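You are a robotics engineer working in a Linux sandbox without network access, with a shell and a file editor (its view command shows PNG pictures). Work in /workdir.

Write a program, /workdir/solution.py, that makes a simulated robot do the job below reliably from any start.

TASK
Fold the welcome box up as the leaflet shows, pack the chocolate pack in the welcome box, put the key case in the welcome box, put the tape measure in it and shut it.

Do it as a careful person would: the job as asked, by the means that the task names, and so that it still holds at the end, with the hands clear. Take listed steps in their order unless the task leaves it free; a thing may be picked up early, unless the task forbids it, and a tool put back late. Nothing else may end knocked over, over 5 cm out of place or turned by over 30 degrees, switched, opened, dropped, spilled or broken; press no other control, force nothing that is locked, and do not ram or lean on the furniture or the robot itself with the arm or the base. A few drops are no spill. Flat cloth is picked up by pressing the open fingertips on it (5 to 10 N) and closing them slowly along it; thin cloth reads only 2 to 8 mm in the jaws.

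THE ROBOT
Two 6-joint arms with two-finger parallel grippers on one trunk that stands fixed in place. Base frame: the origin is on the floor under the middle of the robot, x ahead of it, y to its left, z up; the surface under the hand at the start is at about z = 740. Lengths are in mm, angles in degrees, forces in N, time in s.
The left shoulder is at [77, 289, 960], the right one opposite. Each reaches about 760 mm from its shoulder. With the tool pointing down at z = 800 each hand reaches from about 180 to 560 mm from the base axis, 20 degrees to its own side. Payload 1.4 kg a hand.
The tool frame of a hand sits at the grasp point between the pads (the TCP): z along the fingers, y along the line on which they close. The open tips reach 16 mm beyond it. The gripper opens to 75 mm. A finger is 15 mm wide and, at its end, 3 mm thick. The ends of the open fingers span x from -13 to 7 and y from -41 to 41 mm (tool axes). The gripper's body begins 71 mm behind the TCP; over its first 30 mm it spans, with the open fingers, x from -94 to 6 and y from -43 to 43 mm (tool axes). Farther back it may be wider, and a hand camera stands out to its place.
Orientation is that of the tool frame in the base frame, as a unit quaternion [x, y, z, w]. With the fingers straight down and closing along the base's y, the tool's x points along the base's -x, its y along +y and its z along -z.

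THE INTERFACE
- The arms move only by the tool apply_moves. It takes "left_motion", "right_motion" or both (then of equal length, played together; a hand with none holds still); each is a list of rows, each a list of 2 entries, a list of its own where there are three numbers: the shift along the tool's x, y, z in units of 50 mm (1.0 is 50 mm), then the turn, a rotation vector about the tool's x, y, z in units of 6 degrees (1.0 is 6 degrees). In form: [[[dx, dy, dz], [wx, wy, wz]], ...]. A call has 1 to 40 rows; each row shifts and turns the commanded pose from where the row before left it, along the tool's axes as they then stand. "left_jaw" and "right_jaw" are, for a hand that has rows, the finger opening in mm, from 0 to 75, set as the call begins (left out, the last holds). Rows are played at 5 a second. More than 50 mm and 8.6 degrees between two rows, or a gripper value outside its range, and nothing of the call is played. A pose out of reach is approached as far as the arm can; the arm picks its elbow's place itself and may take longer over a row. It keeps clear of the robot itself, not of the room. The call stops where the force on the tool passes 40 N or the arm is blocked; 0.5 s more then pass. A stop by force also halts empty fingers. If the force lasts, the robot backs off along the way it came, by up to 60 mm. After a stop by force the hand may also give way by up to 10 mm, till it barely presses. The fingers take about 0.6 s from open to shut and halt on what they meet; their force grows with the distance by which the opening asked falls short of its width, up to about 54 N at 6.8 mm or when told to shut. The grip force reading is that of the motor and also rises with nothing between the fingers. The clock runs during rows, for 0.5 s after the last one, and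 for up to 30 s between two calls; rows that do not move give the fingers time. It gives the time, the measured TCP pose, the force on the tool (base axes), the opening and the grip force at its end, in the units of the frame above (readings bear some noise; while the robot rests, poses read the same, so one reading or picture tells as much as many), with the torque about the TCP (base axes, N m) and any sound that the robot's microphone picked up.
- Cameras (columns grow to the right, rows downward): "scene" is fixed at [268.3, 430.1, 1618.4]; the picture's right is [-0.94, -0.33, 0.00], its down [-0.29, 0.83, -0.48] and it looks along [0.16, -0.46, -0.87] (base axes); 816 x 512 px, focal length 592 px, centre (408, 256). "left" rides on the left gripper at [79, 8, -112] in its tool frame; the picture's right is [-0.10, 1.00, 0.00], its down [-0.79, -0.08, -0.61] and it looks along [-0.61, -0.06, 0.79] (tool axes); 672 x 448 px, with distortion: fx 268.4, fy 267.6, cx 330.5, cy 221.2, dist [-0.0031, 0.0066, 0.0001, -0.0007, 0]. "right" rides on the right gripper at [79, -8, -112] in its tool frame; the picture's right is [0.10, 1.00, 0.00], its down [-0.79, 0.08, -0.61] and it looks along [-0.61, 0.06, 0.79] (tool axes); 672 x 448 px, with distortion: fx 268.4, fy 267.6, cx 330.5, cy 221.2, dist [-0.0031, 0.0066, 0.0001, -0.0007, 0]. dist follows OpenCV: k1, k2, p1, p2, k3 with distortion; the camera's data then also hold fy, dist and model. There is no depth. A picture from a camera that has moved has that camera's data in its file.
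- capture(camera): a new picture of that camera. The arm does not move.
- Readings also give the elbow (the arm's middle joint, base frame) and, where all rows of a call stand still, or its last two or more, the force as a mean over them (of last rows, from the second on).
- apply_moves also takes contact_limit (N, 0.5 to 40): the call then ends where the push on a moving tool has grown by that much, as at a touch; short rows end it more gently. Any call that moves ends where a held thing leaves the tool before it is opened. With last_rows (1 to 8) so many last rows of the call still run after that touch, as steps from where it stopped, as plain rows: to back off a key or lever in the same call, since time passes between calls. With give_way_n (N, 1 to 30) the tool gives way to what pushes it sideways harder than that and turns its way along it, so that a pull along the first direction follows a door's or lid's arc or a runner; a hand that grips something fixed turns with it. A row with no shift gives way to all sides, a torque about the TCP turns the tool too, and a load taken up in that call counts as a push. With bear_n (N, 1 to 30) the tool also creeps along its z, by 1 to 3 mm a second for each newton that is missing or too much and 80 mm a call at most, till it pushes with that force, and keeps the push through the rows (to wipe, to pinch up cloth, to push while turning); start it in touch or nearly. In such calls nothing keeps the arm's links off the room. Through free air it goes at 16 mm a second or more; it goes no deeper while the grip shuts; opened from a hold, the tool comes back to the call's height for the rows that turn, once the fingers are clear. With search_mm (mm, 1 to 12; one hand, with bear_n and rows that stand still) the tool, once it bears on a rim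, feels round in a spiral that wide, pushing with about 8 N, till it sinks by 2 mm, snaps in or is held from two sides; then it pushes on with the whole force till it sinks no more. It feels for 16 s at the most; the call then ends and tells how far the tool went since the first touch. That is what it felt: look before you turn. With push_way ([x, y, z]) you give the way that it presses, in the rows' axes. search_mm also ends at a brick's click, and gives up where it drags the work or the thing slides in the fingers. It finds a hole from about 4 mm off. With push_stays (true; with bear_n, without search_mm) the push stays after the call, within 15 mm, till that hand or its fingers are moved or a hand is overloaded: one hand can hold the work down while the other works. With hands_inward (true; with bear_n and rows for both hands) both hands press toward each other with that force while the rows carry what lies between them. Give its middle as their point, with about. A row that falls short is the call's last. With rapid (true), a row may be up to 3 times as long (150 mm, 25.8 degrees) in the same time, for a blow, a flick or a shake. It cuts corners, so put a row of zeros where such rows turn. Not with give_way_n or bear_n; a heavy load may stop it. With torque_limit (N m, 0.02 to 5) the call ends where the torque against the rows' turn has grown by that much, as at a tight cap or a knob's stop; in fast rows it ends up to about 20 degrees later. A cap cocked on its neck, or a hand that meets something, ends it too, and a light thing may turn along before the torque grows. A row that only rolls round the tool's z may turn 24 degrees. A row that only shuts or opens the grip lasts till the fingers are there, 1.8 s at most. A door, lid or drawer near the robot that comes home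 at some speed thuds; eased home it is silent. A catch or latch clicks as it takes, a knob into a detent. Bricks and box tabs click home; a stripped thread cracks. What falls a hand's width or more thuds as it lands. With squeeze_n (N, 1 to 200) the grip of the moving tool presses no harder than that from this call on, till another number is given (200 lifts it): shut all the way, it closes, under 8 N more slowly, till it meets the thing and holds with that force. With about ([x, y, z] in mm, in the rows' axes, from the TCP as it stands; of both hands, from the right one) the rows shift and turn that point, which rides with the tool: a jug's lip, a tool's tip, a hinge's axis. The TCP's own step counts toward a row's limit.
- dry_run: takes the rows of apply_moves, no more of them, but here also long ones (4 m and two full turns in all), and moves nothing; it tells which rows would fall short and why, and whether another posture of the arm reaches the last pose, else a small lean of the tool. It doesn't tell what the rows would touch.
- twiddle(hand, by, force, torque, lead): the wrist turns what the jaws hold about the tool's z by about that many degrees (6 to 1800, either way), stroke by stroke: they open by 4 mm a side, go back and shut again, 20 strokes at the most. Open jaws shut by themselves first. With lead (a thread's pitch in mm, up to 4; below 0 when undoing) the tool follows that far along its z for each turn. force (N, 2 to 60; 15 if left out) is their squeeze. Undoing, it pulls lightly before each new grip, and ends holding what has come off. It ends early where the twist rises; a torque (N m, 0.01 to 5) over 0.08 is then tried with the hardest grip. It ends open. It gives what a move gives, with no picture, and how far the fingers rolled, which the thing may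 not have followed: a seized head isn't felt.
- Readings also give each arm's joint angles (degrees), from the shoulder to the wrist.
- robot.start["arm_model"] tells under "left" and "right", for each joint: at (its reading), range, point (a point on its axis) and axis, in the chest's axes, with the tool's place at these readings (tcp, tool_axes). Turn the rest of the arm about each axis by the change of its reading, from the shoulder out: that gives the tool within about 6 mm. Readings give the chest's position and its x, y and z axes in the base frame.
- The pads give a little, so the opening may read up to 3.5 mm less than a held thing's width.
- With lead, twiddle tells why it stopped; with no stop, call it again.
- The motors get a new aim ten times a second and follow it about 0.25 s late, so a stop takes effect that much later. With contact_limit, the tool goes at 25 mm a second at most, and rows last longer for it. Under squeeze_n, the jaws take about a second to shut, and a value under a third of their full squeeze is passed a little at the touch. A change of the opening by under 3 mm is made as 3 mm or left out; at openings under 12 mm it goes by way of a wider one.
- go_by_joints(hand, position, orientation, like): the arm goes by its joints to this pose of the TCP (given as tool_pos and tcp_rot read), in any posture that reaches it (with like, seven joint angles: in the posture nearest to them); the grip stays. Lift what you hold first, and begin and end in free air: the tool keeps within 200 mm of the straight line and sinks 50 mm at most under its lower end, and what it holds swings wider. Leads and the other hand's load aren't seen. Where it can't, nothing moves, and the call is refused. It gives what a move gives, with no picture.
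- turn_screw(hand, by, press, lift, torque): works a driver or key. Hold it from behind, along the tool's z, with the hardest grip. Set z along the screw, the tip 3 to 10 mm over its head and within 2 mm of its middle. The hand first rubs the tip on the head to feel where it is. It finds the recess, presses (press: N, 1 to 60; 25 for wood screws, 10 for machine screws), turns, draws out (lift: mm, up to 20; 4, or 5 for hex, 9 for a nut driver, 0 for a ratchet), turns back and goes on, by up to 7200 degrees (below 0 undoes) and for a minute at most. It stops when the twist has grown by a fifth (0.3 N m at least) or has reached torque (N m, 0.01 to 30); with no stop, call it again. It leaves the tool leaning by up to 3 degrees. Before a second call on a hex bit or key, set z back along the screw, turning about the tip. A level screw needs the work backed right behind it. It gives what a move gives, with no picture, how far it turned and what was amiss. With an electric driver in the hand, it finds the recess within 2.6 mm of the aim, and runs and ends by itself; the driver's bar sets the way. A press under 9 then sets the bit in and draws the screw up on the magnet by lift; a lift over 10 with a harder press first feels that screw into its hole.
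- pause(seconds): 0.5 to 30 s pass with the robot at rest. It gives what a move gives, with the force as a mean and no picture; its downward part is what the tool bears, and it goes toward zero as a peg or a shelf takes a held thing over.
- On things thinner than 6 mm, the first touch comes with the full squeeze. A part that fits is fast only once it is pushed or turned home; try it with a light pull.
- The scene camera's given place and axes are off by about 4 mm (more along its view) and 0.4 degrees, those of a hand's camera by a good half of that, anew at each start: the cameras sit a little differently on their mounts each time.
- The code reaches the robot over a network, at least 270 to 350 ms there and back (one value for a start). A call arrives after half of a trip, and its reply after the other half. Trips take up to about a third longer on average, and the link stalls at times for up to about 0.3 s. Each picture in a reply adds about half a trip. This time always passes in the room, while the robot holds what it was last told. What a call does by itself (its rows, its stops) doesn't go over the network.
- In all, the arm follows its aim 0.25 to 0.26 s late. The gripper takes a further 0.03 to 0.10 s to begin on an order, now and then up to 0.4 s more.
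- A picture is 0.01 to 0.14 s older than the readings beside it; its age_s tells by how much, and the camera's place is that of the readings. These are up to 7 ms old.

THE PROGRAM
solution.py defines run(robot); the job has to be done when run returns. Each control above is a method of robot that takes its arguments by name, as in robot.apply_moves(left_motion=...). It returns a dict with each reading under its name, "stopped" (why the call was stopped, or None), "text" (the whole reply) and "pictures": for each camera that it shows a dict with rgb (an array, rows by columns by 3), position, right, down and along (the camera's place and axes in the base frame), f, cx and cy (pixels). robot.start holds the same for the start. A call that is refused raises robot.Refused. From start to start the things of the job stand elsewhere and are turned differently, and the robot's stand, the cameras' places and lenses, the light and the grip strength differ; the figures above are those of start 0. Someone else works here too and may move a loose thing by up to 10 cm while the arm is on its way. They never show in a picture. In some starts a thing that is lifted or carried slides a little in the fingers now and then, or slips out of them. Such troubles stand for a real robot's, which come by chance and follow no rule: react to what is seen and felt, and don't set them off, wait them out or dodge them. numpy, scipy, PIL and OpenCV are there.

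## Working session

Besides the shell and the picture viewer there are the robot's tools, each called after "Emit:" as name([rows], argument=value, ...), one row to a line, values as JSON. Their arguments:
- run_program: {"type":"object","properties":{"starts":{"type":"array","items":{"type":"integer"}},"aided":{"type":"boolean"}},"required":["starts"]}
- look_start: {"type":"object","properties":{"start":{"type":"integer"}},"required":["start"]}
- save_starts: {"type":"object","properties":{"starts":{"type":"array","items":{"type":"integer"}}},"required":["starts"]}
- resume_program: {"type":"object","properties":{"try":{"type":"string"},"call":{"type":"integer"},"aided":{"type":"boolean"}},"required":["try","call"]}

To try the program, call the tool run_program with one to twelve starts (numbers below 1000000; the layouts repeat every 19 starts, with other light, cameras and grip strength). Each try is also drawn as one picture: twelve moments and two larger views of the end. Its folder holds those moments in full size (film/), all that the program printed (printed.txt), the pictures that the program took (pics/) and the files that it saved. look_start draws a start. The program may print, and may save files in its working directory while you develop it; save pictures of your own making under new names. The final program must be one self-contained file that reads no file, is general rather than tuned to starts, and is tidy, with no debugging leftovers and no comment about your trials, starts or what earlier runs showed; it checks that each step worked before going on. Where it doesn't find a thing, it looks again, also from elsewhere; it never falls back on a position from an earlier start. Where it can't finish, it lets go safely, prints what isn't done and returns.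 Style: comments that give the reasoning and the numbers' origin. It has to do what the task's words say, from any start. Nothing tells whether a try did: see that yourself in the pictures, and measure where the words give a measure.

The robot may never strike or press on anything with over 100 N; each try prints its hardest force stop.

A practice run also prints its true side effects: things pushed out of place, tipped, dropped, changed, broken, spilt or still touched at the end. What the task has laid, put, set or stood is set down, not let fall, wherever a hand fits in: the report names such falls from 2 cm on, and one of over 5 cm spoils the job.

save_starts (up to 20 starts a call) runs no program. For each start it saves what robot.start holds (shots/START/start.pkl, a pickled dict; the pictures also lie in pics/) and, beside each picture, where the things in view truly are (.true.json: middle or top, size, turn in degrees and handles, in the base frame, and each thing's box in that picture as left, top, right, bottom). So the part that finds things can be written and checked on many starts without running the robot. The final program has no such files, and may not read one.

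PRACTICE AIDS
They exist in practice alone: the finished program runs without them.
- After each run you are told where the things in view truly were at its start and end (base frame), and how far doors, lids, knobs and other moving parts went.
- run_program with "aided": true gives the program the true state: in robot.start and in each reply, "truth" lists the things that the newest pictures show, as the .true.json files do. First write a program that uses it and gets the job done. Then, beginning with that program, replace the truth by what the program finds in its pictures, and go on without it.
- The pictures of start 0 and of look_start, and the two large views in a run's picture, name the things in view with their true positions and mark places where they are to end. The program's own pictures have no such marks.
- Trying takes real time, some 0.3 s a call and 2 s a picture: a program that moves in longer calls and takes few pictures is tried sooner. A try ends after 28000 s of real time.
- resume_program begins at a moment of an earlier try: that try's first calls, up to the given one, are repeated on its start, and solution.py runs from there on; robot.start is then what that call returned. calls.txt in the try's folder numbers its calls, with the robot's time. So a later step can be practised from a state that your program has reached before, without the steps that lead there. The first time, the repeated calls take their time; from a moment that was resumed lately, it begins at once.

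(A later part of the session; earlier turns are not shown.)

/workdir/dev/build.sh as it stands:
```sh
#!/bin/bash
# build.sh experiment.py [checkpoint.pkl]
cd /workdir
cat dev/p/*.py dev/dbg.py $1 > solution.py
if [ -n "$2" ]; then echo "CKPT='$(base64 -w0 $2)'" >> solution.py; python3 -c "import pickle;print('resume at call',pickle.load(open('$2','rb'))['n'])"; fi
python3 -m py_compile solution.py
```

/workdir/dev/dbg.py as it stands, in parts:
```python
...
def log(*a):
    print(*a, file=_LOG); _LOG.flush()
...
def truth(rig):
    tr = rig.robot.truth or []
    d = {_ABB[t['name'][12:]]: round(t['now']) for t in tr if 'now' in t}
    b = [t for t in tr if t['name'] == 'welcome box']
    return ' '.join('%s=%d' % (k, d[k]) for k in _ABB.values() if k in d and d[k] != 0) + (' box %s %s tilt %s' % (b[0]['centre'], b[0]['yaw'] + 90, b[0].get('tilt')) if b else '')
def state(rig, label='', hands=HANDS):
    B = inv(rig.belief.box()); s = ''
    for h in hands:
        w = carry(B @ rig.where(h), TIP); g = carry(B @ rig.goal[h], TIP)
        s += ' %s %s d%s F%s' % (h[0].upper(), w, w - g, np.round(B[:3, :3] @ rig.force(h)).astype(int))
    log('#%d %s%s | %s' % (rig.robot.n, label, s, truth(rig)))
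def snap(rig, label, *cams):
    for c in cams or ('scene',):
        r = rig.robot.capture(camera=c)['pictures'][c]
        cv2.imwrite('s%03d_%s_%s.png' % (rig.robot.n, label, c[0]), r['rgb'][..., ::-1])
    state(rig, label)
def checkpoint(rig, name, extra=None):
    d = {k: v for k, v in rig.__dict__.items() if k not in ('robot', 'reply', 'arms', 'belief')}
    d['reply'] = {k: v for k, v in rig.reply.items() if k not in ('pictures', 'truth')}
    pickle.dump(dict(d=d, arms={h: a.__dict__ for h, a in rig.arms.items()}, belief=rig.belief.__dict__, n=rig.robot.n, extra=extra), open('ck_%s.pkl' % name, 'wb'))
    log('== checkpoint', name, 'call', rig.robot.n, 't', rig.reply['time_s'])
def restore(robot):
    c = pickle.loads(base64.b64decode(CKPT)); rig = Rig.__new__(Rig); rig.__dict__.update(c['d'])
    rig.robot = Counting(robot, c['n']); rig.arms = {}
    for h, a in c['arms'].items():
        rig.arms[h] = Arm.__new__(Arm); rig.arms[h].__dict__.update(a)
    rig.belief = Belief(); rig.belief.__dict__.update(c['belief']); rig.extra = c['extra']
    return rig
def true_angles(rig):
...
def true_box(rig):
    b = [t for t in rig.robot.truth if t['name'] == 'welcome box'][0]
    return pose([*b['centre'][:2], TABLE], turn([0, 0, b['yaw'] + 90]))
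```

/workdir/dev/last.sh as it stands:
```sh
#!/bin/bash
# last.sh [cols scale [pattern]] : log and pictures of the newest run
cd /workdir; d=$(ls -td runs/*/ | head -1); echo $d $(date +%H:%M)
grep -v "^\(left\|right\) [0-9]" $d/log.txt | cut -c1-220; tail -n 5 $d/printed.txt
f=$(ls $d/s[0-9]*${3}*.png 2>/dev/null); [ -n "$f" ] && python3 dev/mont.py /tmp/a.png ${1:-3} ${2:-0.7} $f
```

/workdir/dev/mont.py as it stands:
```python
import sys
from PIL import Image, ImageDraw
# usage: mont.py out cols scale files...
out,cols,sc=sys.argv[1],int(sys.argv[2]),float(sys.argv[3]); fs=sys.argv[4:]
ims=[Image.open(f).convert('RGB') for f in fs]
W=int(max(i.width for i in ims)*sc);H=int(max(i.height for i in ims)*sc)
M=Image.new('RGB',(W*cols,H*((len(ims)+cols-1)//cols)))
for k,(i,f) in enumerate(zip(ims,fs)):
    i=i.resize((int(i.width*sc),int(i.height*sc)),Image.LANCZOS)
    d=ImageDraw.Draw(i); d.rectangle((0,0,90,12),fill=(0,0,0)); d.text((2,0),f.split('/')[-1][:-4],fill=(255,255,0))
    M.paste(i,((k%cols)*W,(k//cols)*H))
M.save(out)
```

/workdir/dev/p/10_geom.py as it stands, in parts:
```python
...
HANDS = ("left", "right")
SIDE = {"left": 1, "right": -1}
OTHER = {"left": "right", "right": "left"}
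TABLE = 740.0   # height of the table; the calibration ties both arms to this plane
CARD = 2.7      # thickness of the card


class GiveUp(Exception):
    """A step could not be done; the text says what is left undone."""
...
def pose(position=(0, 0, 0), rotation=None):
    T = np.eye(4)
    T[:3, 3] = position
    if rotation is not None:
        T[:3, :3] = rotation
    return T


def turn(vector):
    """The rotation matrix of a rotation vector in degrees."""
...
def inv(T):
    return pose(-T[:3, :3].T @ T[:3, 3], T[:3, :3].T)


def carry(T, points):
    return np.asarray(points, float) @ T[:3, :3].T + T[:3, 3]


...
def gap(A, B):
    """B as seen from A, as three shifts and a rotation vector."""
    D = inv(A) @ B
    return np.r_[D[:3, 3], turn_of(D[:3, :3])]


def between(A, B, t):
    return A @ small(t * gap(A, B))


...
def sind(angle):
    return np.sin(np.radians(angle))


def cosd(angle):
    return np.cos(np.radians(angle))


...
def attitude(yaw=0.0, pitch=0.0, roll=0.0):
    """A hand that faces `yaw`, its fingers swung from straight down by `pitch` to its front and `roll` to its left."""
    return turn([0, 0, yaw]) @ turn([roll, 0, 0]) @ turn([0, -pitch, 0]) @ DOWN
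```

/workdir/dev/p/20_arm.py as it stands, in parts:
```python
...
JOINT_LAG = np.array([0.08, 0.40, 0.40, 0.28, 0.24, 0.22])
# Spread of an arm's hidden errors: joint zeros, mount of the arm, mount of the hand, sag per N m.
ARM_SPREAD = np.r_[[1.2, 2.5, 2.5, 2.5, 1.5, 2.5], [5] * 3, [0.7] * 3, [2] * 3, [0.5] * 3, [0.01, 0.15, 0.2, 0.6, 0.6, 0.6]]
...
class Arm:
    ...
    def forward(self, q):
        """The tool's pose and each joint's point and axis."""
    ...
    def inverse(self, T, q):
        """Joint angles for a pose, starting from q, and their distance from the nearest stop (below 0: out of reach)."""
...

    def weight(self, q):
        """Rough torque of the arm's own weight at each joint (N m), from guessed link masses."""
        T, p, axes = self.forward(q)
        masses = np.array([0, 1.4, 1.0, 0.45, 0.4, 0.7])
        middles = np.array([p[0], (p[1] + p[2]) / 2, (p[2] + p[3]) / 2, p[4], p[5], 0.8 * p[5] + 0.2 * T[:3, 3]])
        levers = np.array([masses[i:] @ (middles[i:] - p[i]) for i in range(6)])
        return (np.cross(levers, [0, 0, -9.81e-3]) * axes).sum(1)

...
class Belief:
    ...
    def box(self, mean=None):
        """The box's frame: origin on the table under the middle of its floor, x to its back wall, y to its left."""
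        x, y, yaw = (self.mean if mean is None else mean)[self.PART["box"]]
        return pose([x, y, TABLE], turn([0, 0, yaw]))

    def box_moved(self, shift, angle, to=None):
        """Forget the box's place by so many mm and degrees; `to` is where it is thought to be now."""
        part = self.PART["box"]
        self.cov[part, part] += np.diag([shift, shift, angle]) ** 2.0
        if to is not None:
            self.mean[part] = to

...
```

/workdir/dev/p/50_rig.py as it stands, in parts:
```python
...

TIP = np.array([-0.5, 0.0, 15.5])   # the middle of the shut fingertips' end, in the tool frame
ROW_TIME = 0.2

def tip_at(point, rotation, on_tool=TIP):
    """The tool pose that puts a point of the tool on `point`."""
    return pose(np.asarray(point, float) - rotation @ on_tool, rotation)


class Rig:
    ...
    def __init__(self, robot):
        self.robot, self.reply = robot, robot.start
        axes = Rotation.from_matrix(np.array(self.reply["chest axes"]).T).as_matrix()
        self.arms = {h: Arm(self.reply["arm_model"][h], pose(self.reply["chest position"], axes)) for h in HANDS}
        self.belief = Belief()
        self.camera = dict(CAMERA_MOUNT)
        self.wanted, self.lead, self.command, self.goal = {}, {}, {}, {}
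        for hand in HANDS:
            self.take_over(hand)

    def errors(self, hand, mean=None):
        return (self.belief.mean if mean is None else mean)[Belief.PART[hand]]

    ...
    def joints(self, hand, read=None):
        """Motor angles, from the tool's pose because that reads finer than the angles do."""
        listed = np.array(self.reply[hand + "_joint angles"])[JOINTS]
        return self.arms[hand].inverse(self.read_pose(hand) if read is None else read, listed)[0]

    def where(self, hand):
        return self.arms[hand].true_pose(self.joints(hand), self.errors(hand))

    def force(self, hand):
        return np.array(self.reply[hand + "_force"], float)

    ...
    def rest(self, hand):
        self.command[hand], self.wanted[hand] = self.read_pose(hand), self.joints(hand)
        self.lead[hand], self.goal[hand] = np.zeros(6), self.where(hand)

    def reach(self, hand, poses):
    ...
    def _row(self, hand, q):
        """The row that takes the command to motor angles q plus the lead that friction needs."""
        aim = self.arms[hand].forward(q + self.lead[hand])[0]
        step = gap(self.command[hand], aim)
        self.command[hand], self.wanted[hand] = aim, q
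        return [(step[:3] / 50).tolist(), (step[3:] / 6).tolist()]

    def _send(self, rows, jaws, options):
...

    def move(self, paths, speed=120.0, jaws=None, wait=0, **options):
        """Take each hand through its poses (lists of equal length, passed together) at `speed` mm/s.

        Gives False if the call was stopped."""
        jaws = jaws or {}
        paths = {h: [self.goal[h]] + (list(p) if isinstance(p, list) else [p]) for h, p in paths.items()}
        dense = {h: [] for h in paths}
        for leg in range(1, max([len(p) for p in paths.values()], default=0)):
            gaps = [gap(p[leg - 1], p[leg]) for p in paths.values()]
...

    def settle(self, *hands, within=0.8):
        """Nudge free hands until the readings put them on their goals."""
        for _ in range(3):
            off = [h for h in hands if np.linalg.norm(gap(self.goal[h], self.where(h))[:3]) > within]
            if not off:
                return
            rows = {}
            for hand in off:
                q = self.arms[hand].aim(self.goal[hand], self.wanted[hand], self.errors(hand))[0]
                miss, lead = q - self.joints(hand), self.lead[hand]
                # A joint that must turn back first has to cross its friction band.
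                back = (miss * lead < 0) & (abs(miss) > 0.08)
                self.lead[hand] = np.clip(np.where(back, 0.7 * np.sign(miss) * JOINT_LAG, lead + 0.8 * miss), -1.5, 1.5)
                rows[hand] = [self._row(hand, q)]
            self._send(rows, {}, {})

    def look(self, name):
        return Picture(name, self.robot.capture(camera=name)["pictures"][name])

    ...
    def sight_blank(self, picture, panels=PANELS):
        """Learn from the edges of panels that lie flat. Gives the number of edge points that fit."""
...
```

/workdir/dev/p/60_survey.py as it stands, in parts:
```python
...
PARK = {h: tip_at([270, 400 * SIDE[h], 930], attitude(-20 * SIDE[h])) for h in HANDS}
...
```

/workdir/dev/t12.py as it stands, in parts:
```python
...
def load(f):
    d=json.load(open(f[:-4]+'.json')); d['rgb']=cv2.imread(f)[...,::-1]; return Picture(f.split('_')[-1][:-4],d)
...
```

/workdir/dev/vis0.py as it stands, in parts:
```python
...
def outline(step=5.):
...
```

Emit:
resume_program(try="016_start2", call=38, aided=true)

```text
start 2: the program ran to its end; ended at 96 s after 13 calls; force stops 0; side effects: none; picture: runs/017_start2/film.png
truly, at the start (base frame, mm): welcome box middle [370.0, 42.0, 741.0], turned -98.0 degrees; chocolate pack middle [313.0, -299.0, 748.0], turned 97.0 degrees; welcome box inside top [373.0, 42.0, 743.0], turned -98.0 degrees; key case middle [379.0, 376.0, 748.0], turned -167.0 degrees; tape measure middle [575.0, 325.0, 748.0], turned -155.0 degrees; welcome box left wall top middle [394.0, 216.0, 741.0], turned to 0.0 degrees (shut 90.0, open 0.0); welcome box left inner wall middle [399.0, 253.0, 741.0], turned to 0.0 degrees (shut 90.0, open 0.0); welcome box left outer wall middle [389.0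, 179.0, 741.0], turned to -0.0 degrees (shut 90.0, open 0.0); welcome box left front ear middle [296.0, 180.0, 741.0], turned to -0.0 degrees (shut 90.0, open 0.0); welcome box left back ear middle [478.0, 155.0, 741.0], turned to 0.0 degrees (shut 90.0, open 0.0); welcome box right front ear middle [261.0, -70.0, 741.0], turned to -0.0 degrees (shut 90.0, open 0.0); welcome box right outer wall middle [350.0, -95.0, 741.0], turned to -0.0 degrees (shut 90.0, open 0.0); welcome box right wall top middle [345.0, -132.0, 741.0], turned to 0.0 degrees (shut 90.0, open 0.0); welcome box right inner wall middle [340.0, -169.0, 741.0], turned to 0.0 degrees (shut 90.0, open 0.0); welcome box front wall middle [277.0, 55.0, 741.0], turned to 0.0 degrees (shut 90.0, open 0.0); welcome box left lid wing middle [570.0, 133.0, 741.0], turned to 0.0 degrees (shut 90.0, open 0.0)
truly, at the end (base frame, mm): welcome box middle [396.0, -1.0, 742.0], turned -56.0 degrees; chocolate pack middle [313.0, -299.0, 748.0], turned 97.0 degrees; welcome box inside top [400.0, 2.0, 743.0], turned -56.0 degrees; key case middle [379.0, 376.0, 748.0], turned -167.0 degrees; tape measure middle [575.0, 325.0, 748.0], turned -155.0 degrees; welcome box left inner wall middle [277.0, 176.0, 742.0], turned to 0.0 degrees (shut 90.0, open 0.0); welcome box left wall top middle [298.0, 145.0, 742.0], turned to 0.0 degrees (shut 90.0, open 0.0); welcome box right front ear middle [390.0, -157.0, 742.0], turned to 0.0 degrees (shut 90.0, open 0.0); welcome box left back ear middle [402.0, 156.0, 742.0], turned to 0.0 degrees (shut 90.0, open 0.0); welcome box left outer wall middle [319.0, 114.0, 742.0], turned to 0.0 degrees (shut 90.0, open 0.0); welcome box left lid wing middle [485.0, 201.0,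 742.0], turned to 0.0 degrees (shut 90.0, open 0.0); welcome box right inner wall middle [515.0, -177.0, 742.0], turned to 0.0 degrees (shut 90.0, open 0.0); welcome box right wall top middle [495.0, -147.0, 742.0], turned to 0.0 degrees (shut 90.0, open 0.0); welcome box right outer wall middle [473.0, -115.0, 741.0], turned to -0.0 degrees (shut 90.0, open 0.0); welcome box front wall middle [319.0, -53.0, 742.0], turned to 0.0 degrees (shut 90.0, open 0.0); welcome box left front ear middle [249.0, 53.0, 742.0], turned to 0.0 degrees (shut 90.0, open 0.0)
truly, parts that move: welcome box left wall top turns from 90 (shut) to 0 (open) degrees: 0 at the start, 0 to 0 on the way, 0 at the end; welcome box left inner wall turns from 90 (shut) to 0 (open) degrees: 0 at the start, 0 to 0 on the way, 0 at the end; welcome box left outer wall turns from 90 (shut) to 0 (open) degrees: -0 at the start, -0 to -0 on the way, 0 at the end; welcome box left front ear turns from 90 (shut) to 0 (open) degrees: -0 at the start, -0 to -0 on the way, 0 at the end; welcome box left back ear turns from 90 (shut) to 0 (open) degrees: 0 at the start, 0 to 0 on the way, 0 at the end; welcome box right front ear turns from 90 (shut) to 0 (open) degrees: -0 at the start, -0 to -0 on the way, 0 at the end; welcome box right outer wall turns from 90 (shut) to 0 (open) degrees: -0 at the start, -0 to -0 on the way, -0 at the end; welcome box right wall top turns from 90 (shut) to 0 (open) degrees: 0 at the start, 0 to 0 on the way, 0 at the end
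```

```bash
cd /workdir; dev/last.sh 1 1
```

```text
runs/017_start2/ 20:45
[387.  -2.  43.]
#43 slid L [27.  94.4 51. ] d[-1.4 -1.5  1. ] F[0 1 0] R [-27.5 -94.4  52. ] d[0.8 1.5 2. ] F[0 1 0] |  box [389.0, 19.0, 742.0] 13.0 tilt 0
[392.2 -42.4  92.3]
#48 slid L [89.5 39.6 51. ] d[-2.2 -0.2  1. ] F[-1 -2 -1] R [-90.3 -39.3  51.2] d[1.4 0.5 1.2] F[ 0  0 -1] |  box [396.0, -1.0, 742.0] 34.0 tilt 0
#50 end L [446.8 104.7 191. ] d[-0.  0.  1.] F[0 1 0] R [-352.4  135.   191.9] d[ 0.2 -1.1  1.9] F[0 0 0] |  box [396.0, -1.0, 742.0] 34.0 tilt 0
15 [392.2 -42.4  92.3]
== checkpoint drag call 51 t 95.1
```

View /tmp/a.png

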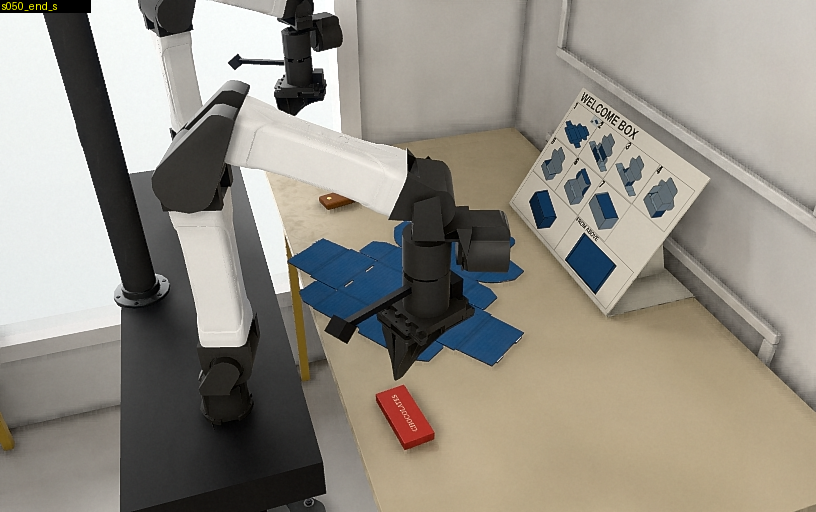

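```bash
cd /workdir; cat > dev/e7.py <<'E'
def run(robot):
    rig=restore(robot)
    for k,(jaw,R,z) in enumerate(((0,attitude(0,10,-15),-7),(0,attitude(0,0,0),-7),(0,attitude(0,20,0),-7),(0,attitude(0,10,-15),-18),(0,attitude(0,0,0),-1.5),(20,attitude(0,0,0),-12))):
        B=true_box(rig); s=(-1)**k
        def at(v,z): return B@tip_at([0,v,z],R)
        rig.move({'left':[at(0,40),at(0,10)]},150,jaws={'left':jaw})
        rig.move({'left':at(0,z)},40)
        rig.move({'left':at(s*25,z)},60); a=rig.where('left')[:3,3]; b=true_box(rig)[:3,3]
        rig.move({'left':at(s*55,z)},60); log(k,'hand',rig.where('left')[:3,3]-a,'box',true_box(rig)[:3,3]-b,'first',b-B[:3,3],rig.force('left'),rig.where('left')[:3,3]-rig.goal['left'][:3,3])
        rig.move({'left':[at(s*45,z),at(s*45,40)]},100)
E
dev/build.sh dev/e7.py runs/016_start2/ck_cal.pkl
```

```text
resume at call 38
```

Emit:
resume_program(try="016_start2", call=38, aided=true)

```text
start 2: the program ran to its end; ended at 121 s after 30 calls; force stops 0; side effects: none; picture: runs/018_start2/film.png
truly, at the start (base frame, mm): welcome box middle [370.0, 42.0, 741.0], turned -98.0 degrees; chocolate pack middle [313.0, -299.0, 748.0], turned 97.0 degrees; welcome box inside top [373.0, 42.0, 743.0], turned -98.0 degrees; key case middle [379.0, 376.0, 748.0], turned -167.0 degrees; tape measure middle [575.0, 325.0, 748.0], turned -155.0 degrees; welcome box left wall top middle [394.0, 216.0, 741.0], turned to 0.0 degrees (shut 90.0, open 0.0); welcome box left inner wall middle [399.0, 253.0, 741.0], turned to 0.0 degrees (shut 90.0, open 0.0); welcome box left outer wall middle [389.0, 179.0, 741.0], turned to -0.0 degrees (shut 90.0, open 0.0); welcome box left front ear middle [296.0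, 180.0, 741.0], turned to -0.0 degrees (shut 90.0, open 0.0); welcome box left back ear middle [478.0, 155.0, 741.0], turned to 0.0 degrees (shut 90.0, open 0.0); welcome box right front ear middle [261.0, -70.0, 741.0], turned to -0.0 degrees (shut 90.0, open 0.0); welcome box right outer wall middle [350.0, -95.0, 741.0], turned to -0.0 degrees (shut 90.0, open 0.0); welcome box right wall top middle [345.0, -132.0, 741.0], turned to 0.0 degrees (shut 90.0, open 0.0); welcome box right inner wall middle [340.0, -169.0, 741.0], turned to 0.0 degrees (shut 90.0, open 0.0); welcome box front wall middle [277.0, 55.0, 741.0], turned to 0.0 degrees (shut 90.0, open 0.0); welcome box left lid wing middle [570.0, 133.0, 741.0], turned to 0.0 degrees (shut 90.0, open 0.0)
truly, at the end (base frame, mm): welcome box middle [386.0, 1.0, 742.0], turned -98.0 degrees; chocolate pack middle [313.0, -300.0, 748.0], turned 97.0 degrees; welcome box inside top [389.0, 1.0, 743.0], turned -98.0 degrees; key case middle [379.0, 376.0, 748.0], turned -167.0 degrees; welcome box front wall middle [293.0, 14.0, 742.0], turned to 0.0 degrees (shut 90.0, open 0.0); welcome box back wall middle [478.0, -12.0, 741.0], turned to -0.0 degrees (shut 90.0, open 0.0); welcome box right outer wall middle [367.0, -136.0, 742.0], turned to 0.0 degrees (shut 90.0, open 0.0); welcome box left outer wall middle [405.0, 138.0, 742.0], turned to -0.0 degrees (shut 90.0, open 0.0); welcome box right front ear middle [277.0, -111.0, 742.0], turned to 0.0 degrees (shut 90.0, open 0.0); welcome box right back ear middle [459.0, -137.0, 742.0], turned to 0.0 degrees (shut 90.0, open 0.0); welcome box left front ear middle [312.0, 139.0, 742.0], turned to 0.0 degrees (shut 90.0, open 0.0); welcome box left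 back ear middle [494.0, 114.0, 742.0], turned to 0.0 degrees (shut 90.0, open 0.0); welcome box right wall top middle [361.0, -173.0, 742.0], turned to 0.0 degrees (shut 90.0, open 0.0); welcome box left wall top middle [410.0, 175.0, 742.0], turned to 0.0 degrees (shut 90.0, open 0.0); welcome box lid middle [569.0, -24.0, 741.0], turned to 0.0 degrees (shut 90.0, open 0.0); welcome box right inner wall middle [356.0, -210.0, 742.0], turned to 0.0 degrees (shut 90.0, open 0.0)
truly, parts that move: welcome box left wall top turns from 90 (shut) to 0 (open) degrees: 0 at the start, 0 to 0 on the way, 0 at the end; welcome box left inner wall turns from 90 (shut) to 0 (open) degrees: 0 at the start, 0 to 0 on the way, 0 at the end; welcome box left outer wall turns from 90 (shut) to 0 (open) degrees: -0 at the start, -0 to -0 on the way, -0 at the end; welcome box left front ear turns from 90 (shut) to 0 (open) degrees: -0 at the start, -0 to -0 on the way, 0 at the end; welcome box left back ear turns from 90 (shut) to 0 (open) degrees: 0 at the start, 0 to 0 on the way, 0 at the end; welcome box right front ear turns from 90 (shut) to 0 (open) degrees: -0 at the start, -0 to -0 on the way, 0 at the end; welcome box right outer wall turns from 90 (shut) to 0 (open) degrees: -0 at the start, -0 to -0 on the way, 0 at the end; welcome box right wall top turns from 90 (shut) to 0 (open) degrees: 0 at the start, 0 to 0 on the way, 0 at the end
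```

```bash
cd /workdir; dev/last.sh 1 1
```

```text
runs/018_start2/ 20:48
0 hand [ 7.7 28.7 -0.1] box [ 4. 17.  0.] first [2. 4. 0.] [-0.9 -0.9  4. ] [  2.1 -14.2  10.3]
1 hand [ -4.  -30.   -0.2] box [ -3. -20.   0.] first [-2. -9.  0.] [-1.7  4.3  4.4] [2.2 9.4 8.4]
2 hand [11.1 27.8  0.1] box [ 7. 14.  0.] first [2. 2. 0.] [ 0.  -0.9  3.5] [  6.1 -18.6  11.1]
3 hand [  1.3 -30.5  -0.2] box [  2. -26.   0.] first [  2. -10.   0.] [-0.7  5.1  9.5] [10.2  9.9 20.9]
4 hand [ 5.  28.3  0. ] box [ 1. 10.  0.] first [1. 6. 0.] [ 0.1 -2.6  1.5] [ 0.9 -7.8  3.9]
5 hand [ -1.9 -28.8   0.3] box [ -2. -20.   0.] first [ 0. -8.  0.] [-0.1  3.3  5.1] [ 2.  12.6 14.3]
```

```bash
cd /workdir; cat > dev/p/70_slide.py <<'E'


# ---------------------------------------------------------------- sliding the blank about

def place_of(B):
    return np.array([B[0, 3], B[1, 3], np.degrees(np.arctan2(B[1, 0], B[0, 0]))])


def box_at(place):
    return pose([place[0], place[1], TABLE], turn([0, 0, place[2]]))


def resting(point, rotation, opening=0.0):
    """The tool pose whose lowest fingertip corner is at the height of `point`, the tips' middle right above it."""
    T = tip_at(point, rotation)
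    T[2, 3] += 5.5 * abs(rotation[2, 0]) + (3 + opening / 2) * abs(rotation[2, 1])
    return T


def needed_pitch(hand, point):
    """Straight down, a hand reaches 480 mm from its shoulder; leaning gains 4 mm a degree. This keeps 50 mm in hand."""
    return max(0.0, (np.hypot(point[0] - 60, point[1] - 300 * SIDE[hand]) - 430) / 4)


def swing_blank(rig, goal):
    """Turn and shift the flat blank between two fingertips that stand in opposite corners of its outline."""
    start = place_of(rig.belief.box())
    way = np.sign(goal[2] - start[2])
    near = "left" if way > 0 else "right"

    def hands(place, inward, height):
        poses = {}
        for hand in HANDS:
            corner = np.array([way * (65.0 - 0.4 * inward), 159.0 - inward, 0]) * SIDE[hand]
            point = carry(box_at(place), corner + [0, 0, height])
            poses[hand] = resting(point, attitude(-60 * way if hand == near else 0, needed_pitch(hand, point)))
        return poses

    def through(*stations):
        return {h: [s[h] for s in stations] for h in HANDS}

    rig.move(through(hands(start, -12, 60), hands(start, -12, 8)), 160, jaws=dict.fromkeys(HANDS, 0))
    rig.move(through(hands(start, -12, -2), hands(start, 8, -2)), 40)
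    state(rig,'in')
    rig.move(through(*[hands(start + t * (goal - start), 8, -2) for t in np.linspace(0, 1, 13)[1:]]), 90)
    tips = {h: carry(rig.where(h), TIP) for h in HANDS}
    line = tips["left"] - tips["right"]
    place = np.r_[(tips["left"] + tips["right"])[:2] / 2, np.degrees(np.arctan2(line[1], line[0]) - np.arctan2(159, way * 65))]
    rig.belief.box_moved(4, 2, place)
    state(rig,'there')
    rig.move(through(hands(place, -10, 0), hands(place, -10, 50)), 100)
E
cat > dev/e7.py <<'E'
def run(robot):
    rig=restore(robot)
    swing_blank(rig,np.array([400,50,-90.])); log(rig.belief.mean[-3:]); state(rig,'slid')
    rig.move(dict(PARK),150); snap(rig,'end','scene')
    log(rig.sight_blank(rig.look('scene')),rig.belief.mean[-3:])
    checkpoint(rig,'drag')
E
dev/build.sh dev/e7.py runs/016_start2/ck_cal.pkl
```

```text
resume at call 38
```

Emit:
resume_program(try="016_start2", call=38, aided=true)

```text
start 2: the program ran to its end; ended at 90 s after 7 calls; force stops 0; side effects: none; picture: runs/019_start2/film.png
truly, at the start (base frame, mm): welcome box middle [370.0, 42.0, 741.0], turned -98.0 degrees; chocolate pack middle [313.0, -299.0, 748.0], turned 97.0 degrees; welcome box inside top [373.0, 42.0, 743.0], turned -98.0 degrees; key case middle [379.0, 376.0, 748.0], turned -167.0 degrees; tape measure middle [575.0, 325.0, 748.0], turned -155.0 degrees; welcome box left wall top middle [394.0, 216.0, 741.0], turned to 0.0 degrees (shut 90.0, open 0.0); welcome box left inner wall middle [399.0, 253.0, 741.0], turned to 0.0 degrees (shut 90.0, open 0.0); welcome box left outer wall middle [389.0, 179.0, 741.0], turned to -0.0 degrees (shut 90.0, open 0.0); welcome box left front ear middle [296.0, 180.0, 741.0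], turned to -0.0 degrees (shut 90.0, open 0.0); welcome box left back ear middle [478.0, 155.0, 741.0], turned to 0.0 degrees (shut 90.0, open 0.0); welcome box right front ear middle [261.0, -70.0, 741.0], turned to -0.0 degrees (shut 90.0, open 0.0); welcome box right outer wall middle [350.0, -95.0, 741.0], turned to -0.0 degrees (shut 90.0, open 0.0); welcome box right wall top middle [345.0, -132.0, 741.0], turned to 0.0 degrees (shut 90.0, open 0.0); welcome box right inner wall middle [340.0, -169.0, 741.0], turned to 0.0 degrees (shut 90.0, open 0.0); welcome box front wall middle [277.0, 55.0, 741.0], turned to 0.0 degrees (shut 90.0, open 0.0); welcome box left lid wing middle [570.0, 133.0, 741.0], turned to 0.0 degrees (shut 90.0, open 0.0)
truly, at the end (base frame, mm): welcome box middle [400.0, 63.0, 742.0], turned -176.0 degrees; chocolate pack middle [313.0, -299.0, 748.0], turned 97.0 degrees; welcome box inside top [400.0, 59.0, 743.0], turned -176.0 degrees; key case middle [379.0, 376.0, 748.0], turned -167.0 degrees; tape measure middle [575.0, 325.0, 748.0], turned -155.0 degrees; welcome box tuck flap middle [420.0, -210.0, 742.0], turned to 0.0 degrees (shut 90.0, open 0.0); welcome box right front ear middle [267.0, 146.0, 742.0], turned to 0.0 degrees (shut 90.0, open 0.0); welcome box right lid wing middle [296.0, -131.0, 742.0], turned to 0.0 degrees (shut 90.0, open 0.0); welcome box front wall middle [393.0, 156.0, 742.0], turned to 0.0 degrees (shut 90.0, open 0.0); welcome box lid middle [414.0, -122.0, 742.0], turned to 0.0 degrees (shut 90.0, open 0.0); welcome box left front ear middle [519.0, 165.0, 742.0], turned to 0.1 degrees (shut 90.0, open 0.0); welcome box right outer wall middle [262.0, 53.0, 742.0], turned to -0.0 degrees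 (shut 90.0, open 0.0); welcome box right wall top middle [224.0, 50.0, 742.0], turned to 0.0 degrees (shut 90.0, open 0.0); welcome box right back ear middle [281.0, -38.0, 742.0], turned to 0.0 degrees (shut 90.0, open 0.0); welcome box right inner wall middle [187.0, 47.0, 742.0], turned to 0.0 degrees (shut 90.0, open 0.0); welcome box left lid wing middle [531.0, -113.0, 742.0], turned to 0.0 degrees (shut 90.0, open 0.0)
truly, parts that move: welcome box left wall top turns from 90 (shut) to 0 (open) degrees: 0 at the start, 0 to 0.1 on the way, 0.1 at the end; welcome box left inner wall turns from 90 (shut) to 0 (open) degrees: 0 at the start, 0 to 0 on the way, 0 at the end; welcome box left outer wall turns from 90 (shut) to 0 (open) degrees: -0 at the start, -0 to -0 on the way, -0 at the end; welcome box left front ear turns from 90 (shut) to 0 (open) degrees: -0 at the start, -0 to 0.1 on the way, 0.1 at the end; welcome box left back ear turns from 90 (shut) to 0 (open) degrees: 0 at the start, 0 to 0 on the way, 0 at the end; welcome box right front ear turns from 90 (shut) to 0 (open) degrees: -0 at the start, -0 to -0 on the way, 0 at the end; welcome box right outer wall turns from 90 (shut) to 0 (open) degrees: -0 at the start, -0 to 0.1 on the way, -0 at the end; welcome box right wall top turns from 90 (shut) to 0 (open) degrees: 0 at the start, 0 to 0 on the way, 0 at the end
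```

```bash
cd /workdir; dev/last.sh 1 1
```

```text
runs/019_start2/ 20:49
#40 in L [-69.1 160.2  -1.3] d[-7.3  9.2  0.7] F[-2  4  1] R [  63.1 -155.8   -0.7] d[ 1.3 -4.8  1.3] F[ 0 -2  1] |  box [369.0, 46.0, 742.0] -8.0 tilt 0
#41 there L [-63.5 155.3   5.2] d[-6.3  1.9  4.9] F[0 1 3] R [  63.5 -155.3   -0.9] d[ 5.9 -3.2  1.1] F[ 2 -2  2] |  box [399.0, 63.0, 742.0] -86.0 tilt 0
[399.3  50.2 -88.3]
#42 slid L [-70.2 169.7  52.6] d[-1.2  0.7  0.1] F[ 0 -1 -1] R [  69.6 -167.5   51.5] d[0.6 1.5 1.5] F[0 0 0] |  box [400.0, 63.0, 742.0] -86.0 tilt 0
#44 end L [-354.  -120.   188.2] d[-0.5 -0.9 -1.8] F[ 0 -1  0] R [ 447.6 -141.9  189.9] d[ 1.4  0.5 -0.1] F[ 0  0 -1] |  box [400.0, 63.0, 742.0] -86.0 tilt 0
193 [399.6  57.4 -86. ]
== checkpoint drag call 45 t 88.8
```

View /tmp/a.png

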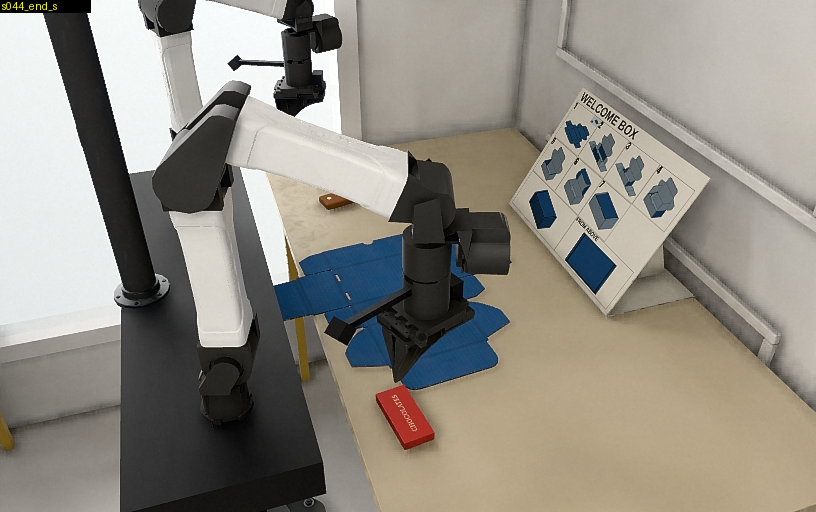

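```bash
cd /workdir; cat > dev/e8.py <<'E'
def run(robot):
    rig=restore(robot)
    B=rig.belief.box(); D=[]
    def rec(h):
        a=rig.arms[h]; q=rig.joints(h); qc=a.inverse(rig.command[h],q)[0]
        T,p,ax=a.forward(q); F=rig.force(h); M=np.array(rig.reply[h+'_torque'])
        tau=np.cross(ax,(T[:3,3]-p)/1000)@F+ax@M
        D.append((h,q,qc-q,tau,F,M))
    for h in HANDS:
        for R in (attitude(0,0,0),attitude(0,30,0),attitude(0,0,-35*SIDE[h]),attitude(-40*SIDE[h],25,-25*SIDE[h])):
            def at(z,d=(0,0)): return B@pose([d[0],d[1],0])@inv(B)@resting(carry(B,[0,0,z]),R)
            rig.move({h:[at(60),at(8)]},150,wait=2); rec(h)
            for z,d in ((-5,(0,0)),(-12,(0,0)),(-20,(0,0)),(-20,(12,0)),(-20,(-12,0)),(-20,(0,12)),(-20,(0,-12)),(-10,(0,0))):
                rig.move({h:at(z,d)},60,wait=3); rec(h)
            rig.move({h:at(60)},150)
        rig.move({h:PARK[h]},150)
    pickle.dump(D,open('stiff.pkl','wb'))
E
dev/build.sh dev/e8.py runs/019_start2/ck_drag.pkl
```

```text
resume at call 45
```

Emit:
resume_program(try="019_start2", call=45, aided=true)

```text
start 2: the program ran to its end; ended at 254 s after 82 calls; force stops 0; side effects: none; picture: runs/020_start2/film.png
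truly, at the start (base frame, mm): welcome box middle [370.0, 42.0, 741.0], turned -98.0 degrees; chocolate pack middle [313.0, -299.0, 748.0], turned 97.0 degrees; welcome box inside top [373.0, 42.0, 743.0], turned -98.0 degrees; key case middle [379.0, 376.0, 748.0], turned -167.0 degrees; tape measure middle [575.0, 325.0, 748.0], turned -155.0 degrees; welcome box left wall top middle [394.0, 216.0, 741.0], turned to 0.0 degrees (shut 90.0, open 0.0); welcome box left inner wall middle [399.0, 253.0, 741.0], turned to 0.0 degrees (shut 90.0, open 0.0); welcome box left outer wall middle [389.0, 179.0, 741.0], turned to -0.0 degrees (shut 90.0, open 0.0); welcome box left front ear middle [296.0, 180.0, 741.0], turned to -0.0 degrees (shut 90.0, open 0.0); welcome box left back ear middle [478.0, 155.0, 741.0], turned to 0.0 degrees (shut 90.0, open 0.0); welcome box right front ear middle [261.0, -70.0, 741.0], turned to -0.0 degrees (shut 90.0, open 0.0); welcome box right outer wall middle [350.0, -95.0, 741.0], turned to -0.0 degrees (shut 90.0, open 0.0); welcome box right wall top middle [345.0, -132.0, 741.0], turned to 0.0 degrees (shut 90.0, open 0.0); welcome box right inner wall middle [340.0, -169.0, 741.0], turned to 0.0 degrees (shut 90.0, open 0.0); welcome box front wall middle [277.0, 55.0, 741.0], turned to 0.0 degrees (shut 90.0, open 0.0); welcome box left lid wing middle [570.0, 133.0, 741.0], turned to 0.0 degrees (shut 90.0, open 0.0)
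truly, at the end (base frame, mm): welcome box middle [437.0, 66.0, 742.0], turned -179.0 degrees; chocolate pack middle [313.0, -299.0, 748.0], turned 97.0 degrees; welcome box inside top [437.0, 62.0, 743.0], turned -179.0 degrees; key case middle [379.0, 376.0, 748.0], turned -167.0 degrees; tape measure middle [575.0, 325.0, 748.0], turned -155.0 degrees; welcome box right front ear middle [309.0, 155.0, 742.0], turned to 0.0 degrees (shut 90.0, open 0.0); welcome box tuck flap middle [444.0, -208.0, 741.0], turned to 0.0 degrees (shut 90.0, open 0.0); welcome box right lid wing middle [324.0, -122.0, 742.0], turned to 0.0 degrees (shut 90.0, open 0.0); welcome box front wall middle [435.0, 159.0, 742.0], turned to 0.0 degrees (shut 90.0, open 0.0); welcome box lid middle [442.0, -120.0, 742.0], turned to -0.0 degrees (shut 90.0, open 0.0); welcome box right wall top middle [262.0, 62.0, 742.0], turned to 0.0 degrees (shut 90.0, open 0.0); welcome box right outer wall middle [299.0, 63.0, 742.0], turned to -0.0 degrees (shut 90.0, open 0.0); welcome box right inner wall middle [224.0, 61.0, 742.0], turned to 0.0 degrees (shut 90.0, open 0.0); welcome box right back ear middle [313.0, -29.0, 742.0], turned to 0.0 degrees (shut 90.0, open 0.0); welcome box left front ear middle [562.0, 161.0, 742.0], turned to 0.1 degrees (shut 90.0, open 0.0)
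truly, parts that move: welcome box left wall top turns from 90 (shut) to 0 (open) degrees: 0 at the start, 0 to 0.1 on the way, 0.1 at the end; welcome box left inner wall turns from 90 (shut) to 0 (open) degrees: 0 at the start, 0 to 0 on the way, 0 at the end; welcome box left outer wall turns from 90 (shut) to 0 (open) degrees: -0 at the start, -0 to -0 on the way, 0 at the end; welcome box left front ear turns from 90 (shut) to 0 (open) degrees: -0 at the start, -0 to 0.1 on the way, 0.1 at the end; welcome box left back ear turns from 90 (shut) to 0 (open) degrees: 0 at the start, 0 to 0 on the way, 0 at the end; welcome box right front ear turns from 90 (shut) to 0 (open) degrees: -0 at the start, -0 to -0 on the way, 0 at the end; welcome box right outer wall turns from 90 (shut) to 0 (open) degrees: -0 at the start, -0 to 0.1 on the way, -0 at the end; welcome box right wall top turns from 90 (shut) to 0 (open) degrees: 0 at the start, 0 to 0 on the way, 0 at the end
```

```bash
cd /workdir; python3 - <<'E'
import pickle,numpy as np,glob
np.set_printoptions(precision=2,suppress=True,linewidth=200)
D=pickle.load(open(sorted(glob.glob('runs/*/stiff.pkl'))[-1],'rb'))
for h in('left','right'):
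    dq=np.radians([d[2] for d in D if d[0]==h]); t=np.array([d[3] for d in D if d[0]==h])
    for j in range(6):
        A=np.c_[dq[:,j],np.ones(len(dq))]; c=np.linalg.lstsq(A,t[:,j],rcond=None)[0]
        print(h,j,c,'rms',(A@c-t[:,j]).std().round(3),'range',np.degrees(dq[:,j]).min().round(1),np.degrees(dq[:,j]).max().round(1))
for d in D[18:27]: print(d[2],d[3],d[4],d[5])
E
```

```text
left 0 [-62.62  -0.05] rms 0.317 range -1.0 1.1
left 1 [-71.33   0.22] rms 0.652 range 0.3 3.9
left 2 [-53.25  -0.37] rms 0.409 range -0.6 1.3
left 3 [-11.46   0.08] rms 0.18 range -4.9 2.6
left 4 [-10.81   0.01] rms 0.121 range -1.9 4.6
left 5 [-9.53  0.01] rms 0.059 range -1.3 1.2
right 0 [-59.25  -0.03] rms 0.275 range -1.0 0.8
right 1 [-58.49  -0.09] rms 0.773 range 0.4 3.4
right 2 [-31.14  -0.7 ] rms 0.55 range -1.8 1.4
right 3 [-9.07 -0.06] rms 0.239 range -3.6 3.9
right 4 [-10.08  -0.06] rms 0.126 range -1.8 3.1
right 5 [-6.59  0.02] rms 0.059 range -1.1 1.1
[-0.23  0.49 -0.28  0.43 -0.51 -0.51] [-0.12 -0.05  0.03  0.02  0.03 -0.05] [-0.1  0.5  0.2] [-0.01 -0.03 -0.03]
[-0.08  1.39  0.04 -0.92  0.31 -0.39] [-0.05 -0.9  -0.12  0.22 -0.26 -0.01] [-0.9  0.9  3. ] [ 0.01 -0.02 -0.05]
[ 0.21  1.92  0.21 -1.61  1.7  -0.36] [-0.04 -1.43 -0.21  0.34 -0.49  0.08] [-1.4  1.1  4.7] [-0.03  0.   -0.01]
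[ 0.48  2.42  0.59 -2.73  2.88 -0.31] [-0.72 -2.59 -0.32  0.65 -0.67  0.07] [-2.2  3.7  8.6] [-0.02 -0.02 -0.02]
[ 0.9   2.18  0.52 -2.28  3.13  0.09] [-0.62 -2.   -0.23  0.51 -0.56  0.1 ] [-1.7  3.   6.6] [-0.06  0.04  0.  ]
[-0.47  0.88  1.17  1.41  4.18 -1.29] [ 0.96 -1.69 -1.19 -0.29 -0.77  0.24] [ 0.4 -3.1  3.7] [-0.06  0.02  0.02]
[ 0.22  1.87  0.15 -2.6   4.63 -0.3 ] [ 0.21 -1.47  0.55  0.92 -0.72  0.1 ] [-4.   2.1  6.2] [-0.03  0.    0.01]
[ 1.03  1.36  1.1   1.32  3.3  -0.4 ] [-0.88 -2.44 -1.31 -0.13 -0.45  0.15] [1.1 1.8 6.3] [-0.03  0.07  0.  ]
[ 0.1   0.81 -0.17  0.77  1.92 -0.58] [ 0.21 -0.76 -0.24  0.07 -0.33  0.06] [-0.6 -0.2  2.2] [-0.04 -0.01  0.  ]
```

```bash
cd /workdir; python3 - <<'E'
import re
p='dev/p/20_arm.py'; s=open(p).read()
s=s.replace('''# Spread of an arm's''','''# How far a joint gives per N m (degrees); the readings' torque against the lag shows 80 and 10 N m per radian.
JOINT_GIVE = np.degrees(1 / np.array([80, 80, 80, 10, 10, 10]))
# Spread of an arm's''')
s=s.replace('''    def weight(self, q):''','''    def giving(self, q):
        """How far the command must lead each joint (degrees) per newton that the fingertips push along x, y and z."""
        T, points, axes = self.forward(q)
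        return JOINT_GIVE[:, None] * np.cross(axes, carry(T, TIP) - points) / 1000

    def weight(self, q):''')
open(p,'w').write(s)
p='dev/p/50_rig.py'; s=open(p).read()
s=s.replace('''TIP = np.array([-0.5, 0.0, 15.5])   # the middle of the shut fingertips' end, in the tool frame
''','')
s=s.replace('''self.wanted, self.lead, self.command, self.goal = {}, {}, {}, {}''','''self.wanted, self.lead, self.command, self.goal, self.push = {}, {}, {}, {}, {}''')
s=s.replace('''        self.lead[hand], self.goal[hand] = np.zeros(6), self.where(hand)
''','''        self.lead[hand], self.goal[hand], self.push[hand] = np.zeros(6), self.where(hand), np.zeros(3)

    def tip(self, hand):
        return carry(self.where(hand), TIP)

    def load(self, hand):
        """The force that the fingertips put on what they touch, from how far the joints lag their command."""
        q = self.joints(hand)
        lag = self.arms[hand].inverse(self.command[hand], q)[0] - q - self.lead[hand]
        return np.linalg.lstsq(self.arms[hand].giving(q) / JOINT_LAG[:, None], lag / JOINT_LAG, rcond=None)[0]
''')
s=s.replace('''        """The row that takes the command to motor angles q plus the lead that friction needs."""
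        aim = self.arms[hand].forward(q + self.lead[hand])[0]''','''        """The row that takes the command to motor angles q plus the lead that friction and the push need."""
        arm = self.arms[hand]
        aim = arm.forward(q + self.lead[hand] + arm.giving(q) @ self.push[hand])[0]''')
a=s.index('    def move('); b=s.index('    def settle(')
s=s[:a]+'''    def move(self, paths, speed=120.0, jaws=None, wait=0, push=None, **options):
        """Take each hand through its poses (lists of equal length, passed together) at `speed` mm/s.

        `push` gives the force that a hand's tips are to exert, for the last pose or for each; it lasts until it is changed.
        Gives False if the call was stopped."""
        jaws, push = jaws or {}, push or {}
        paths = {h: [self.goal[h]] + (list(p) if isinstance(p, list) else [p]) for h, p in paths.items()}
        legs = max([len(p) for p in paths.values()], default=2 if push else 0)
        paths.update({h: [self.goal[h]] * legs for h in push if h not in paths})
        forces = {}
        for hand in paths:
            asked = np.array(push.get(hand, self.push[hand]), float)
            forces[hand] = np.linspace(self.push[hand], asked, legs) if asked.ndim == 1 else np.vstack([self.push[hand], asked])
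        dense = {h: [] for h in paths}
        for leg in range(1, legs):
            gaps = np.array([gap(p[leg - 1], p[leg]) for p in paths.values()])
            shift, angle = np.linalg.norm(gaps[:, :3], axis=1).max(), np.linalg.norm(gaps[:, 3:], axis=1).max()
            rise = max(np.linalg.norm(f[leg] - f[leg - 1]) for f in forces.values())
            # A turn counts as 3 mm a degree. A row may turn 8.6 degrees at most, and each newton turns it by up to 1.5.
            count = int(np.ceil(max(max(shift, 3 * angle) / (speed * ROW_TIME), (angle + 1.5 * rise) / 6.5, 1e-6)))
            for hand, path in paths.items():
                f = forces[hand]
                dense[hand] += [(between(path[leg - 1], path[leg], t), f[leg - 1] + t * (f[leg] - f[leg - 1]))
                                for t in np.arange(1, count + 1) / count]
        angles = {}
        for hand, stations in dense.items():
            q, angles[hand] = self.wanted[hand], []
            for T, _ in stations:
                q, room = self.arms[hand].aim(T, q, self.errors(hand))
                if room < 0.5:
                    raise GiveUp(f"the {hand} hand cannot reach {np.round(T[:3, 3])} (joints {np.round(q)})")
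                angles[hand].append(q)
        rows = {}
        for hand, qs in angles.items():
            rows[hand] = []
            for q, (_, force) in zip(qs, dense[hand]):
                self.lead[hand] = np.clip(self.lead[hand] + 3 * (q - self.wanted[hand]), -JOINT_LAG, JOINT_LAG)
                self.push[hand] = force
                rows[hand].append(self._row(hand, q))
            self.goal[hand] = paths[hand][-1]
        still = [[0.0] * 3, [0.0] * 3]
        count = max([len(r) for r in rows.values()], default=0) + wait
        rows = {h: (rows.get(h, []) + [still] * count)[:count] for h in {*rows, *jaws}}
        return self._send(rows, jaws, options)

'''+s[b:]
open(p,'w').write(s)
p='dev/p/10_geom.py'; s=open(p).read()
s=s.replace('''CARD = 2.7      # thickness of the card
''','''CARD = 2.7      # thickness of the card
TIP = np.array([-0.5, 0.0, 15.5])   # the middle of the shut fingertips' end, in the tool frame
UP = np.array([0.0, 0.0, 1.0])
''')
open(p,'w').write(s)
p='dev/dbg.py'; s=open(p).read()
s=s.replace("np.round(B[:3, :3] @ rig.force(h)).astype(int))","B[:3, :3] @ rig.load(h))")
s=s.replace("rig.extra = c['extra']","rig.extra = c['extra']\n    if not hasattr(rig, 'push'): rig.push = {h: np.zeros(3) for h in HANDS}")
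s=s.replace("(' box %s %s tilt %s' % (b[0]['centre'], b[0]['yaw'] + 90, b[0].get('tilt')) if b else '')","(' box %d,%d,%d y%d t%d' % (*b[0]['centre'], b[0]['yaw'] + 90, b[0].get('tilt', 0)) if b else '')")
s=s.replace("s += ' %s %s d%s F%s' % (h[0].upper(), w, w - g, B[:3, :3] @ rig.load(h))","s += ' %s %s d%s F%s' % (h[0].upper(), vec(w), vec(w - g), vec(B[:3, :3] @ rig.load(h), 1))")
s=s.replace("def state(","def vec(v, n=0): return '(' + ','.join('%.*f' % (n, x) for x in v).replace('-0,', '0,') + ')'\ndef state(")
open(p,'w').write(s)
E
cat > dev/e9.py <<'E'
class Across:
    """The upright plane across a crease: w runs outward on the side of `hand`, z up."""
    def __init__(self, rig, hand, outward, along=0.0):
        B = rig.belief.box()
        self.out = B[:3, :3] @ np.array([*outward, 0.0])
        self.origin = B[:3, 3] + along * np.cross(self.out, UP) * SIDE[hand]
        self.yaw = np.degrees(np.arctan2(self.out[1], self.out[0])) - 90 * SIDE[hand]
        self.side = SIDE[hand]
    def at(self, w, z, elevation, pitch=0.0, outer=0.0):
        return tip_at(self.origin + w * self.out + z * UP, attitude(self.yaw, pitch, self.side * (elevation - 90)), TIP + [0, self.side * outer, 0])
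    def force(self, w, z):
        return w * self.out + z * UP

def run(robot):
    rig=restore(robot)
    A='right' if rig.belief.mean[-1]<0 else 'left'; H=OTHER[A]
    a=Across(rig,A,(1,0)); h=Across(rig,H,(-1,0))
    rig.move({H:[h.at(35,80,45),h.at(35,12,45)],A:[a.at(320,80,84),a.at(316,10,84,outer=23)]},160,jaws={H:0,A:40})
    rig.settle(A,H); state(rig,'above')
    rig.move({H:h.at(35,1,45,outer=3),A:a.at(314,-1,84,outer=23)},40)
    rig.move({},push={H:h.force(0,-14)}); state(rig,'hold')
    P=4.5
    rig.move({A:a.at(302,-1,84,outer=20)},30)
    rig.move({A:a.at(304.5,0,84,outer=20)},push={A:a.force(-P,0),H:h.force(-2,-14)}); state(rig,'pre')
    for t in (4,8,12,16,20):
        rig.move({A:a.at(59.3+244*cosd(t),244*sind(t),84-t/2,outer=20)},40,push={A:a.force(-P,min(1,t/12))}); state(rig,'t%d'%t,[A])
    rig.move({A:a.at(325,60,80,outer=20)},80,push={A:np.zeros(3),H:h.force(0,-14)}); snap(rig,'rel','scene',A)
    checkpoint(rig,'lifted')
E
dev/build.sh dev/e9.py runs/019_start2/ck_drag.pkl
```

```text
resume at call 45
```

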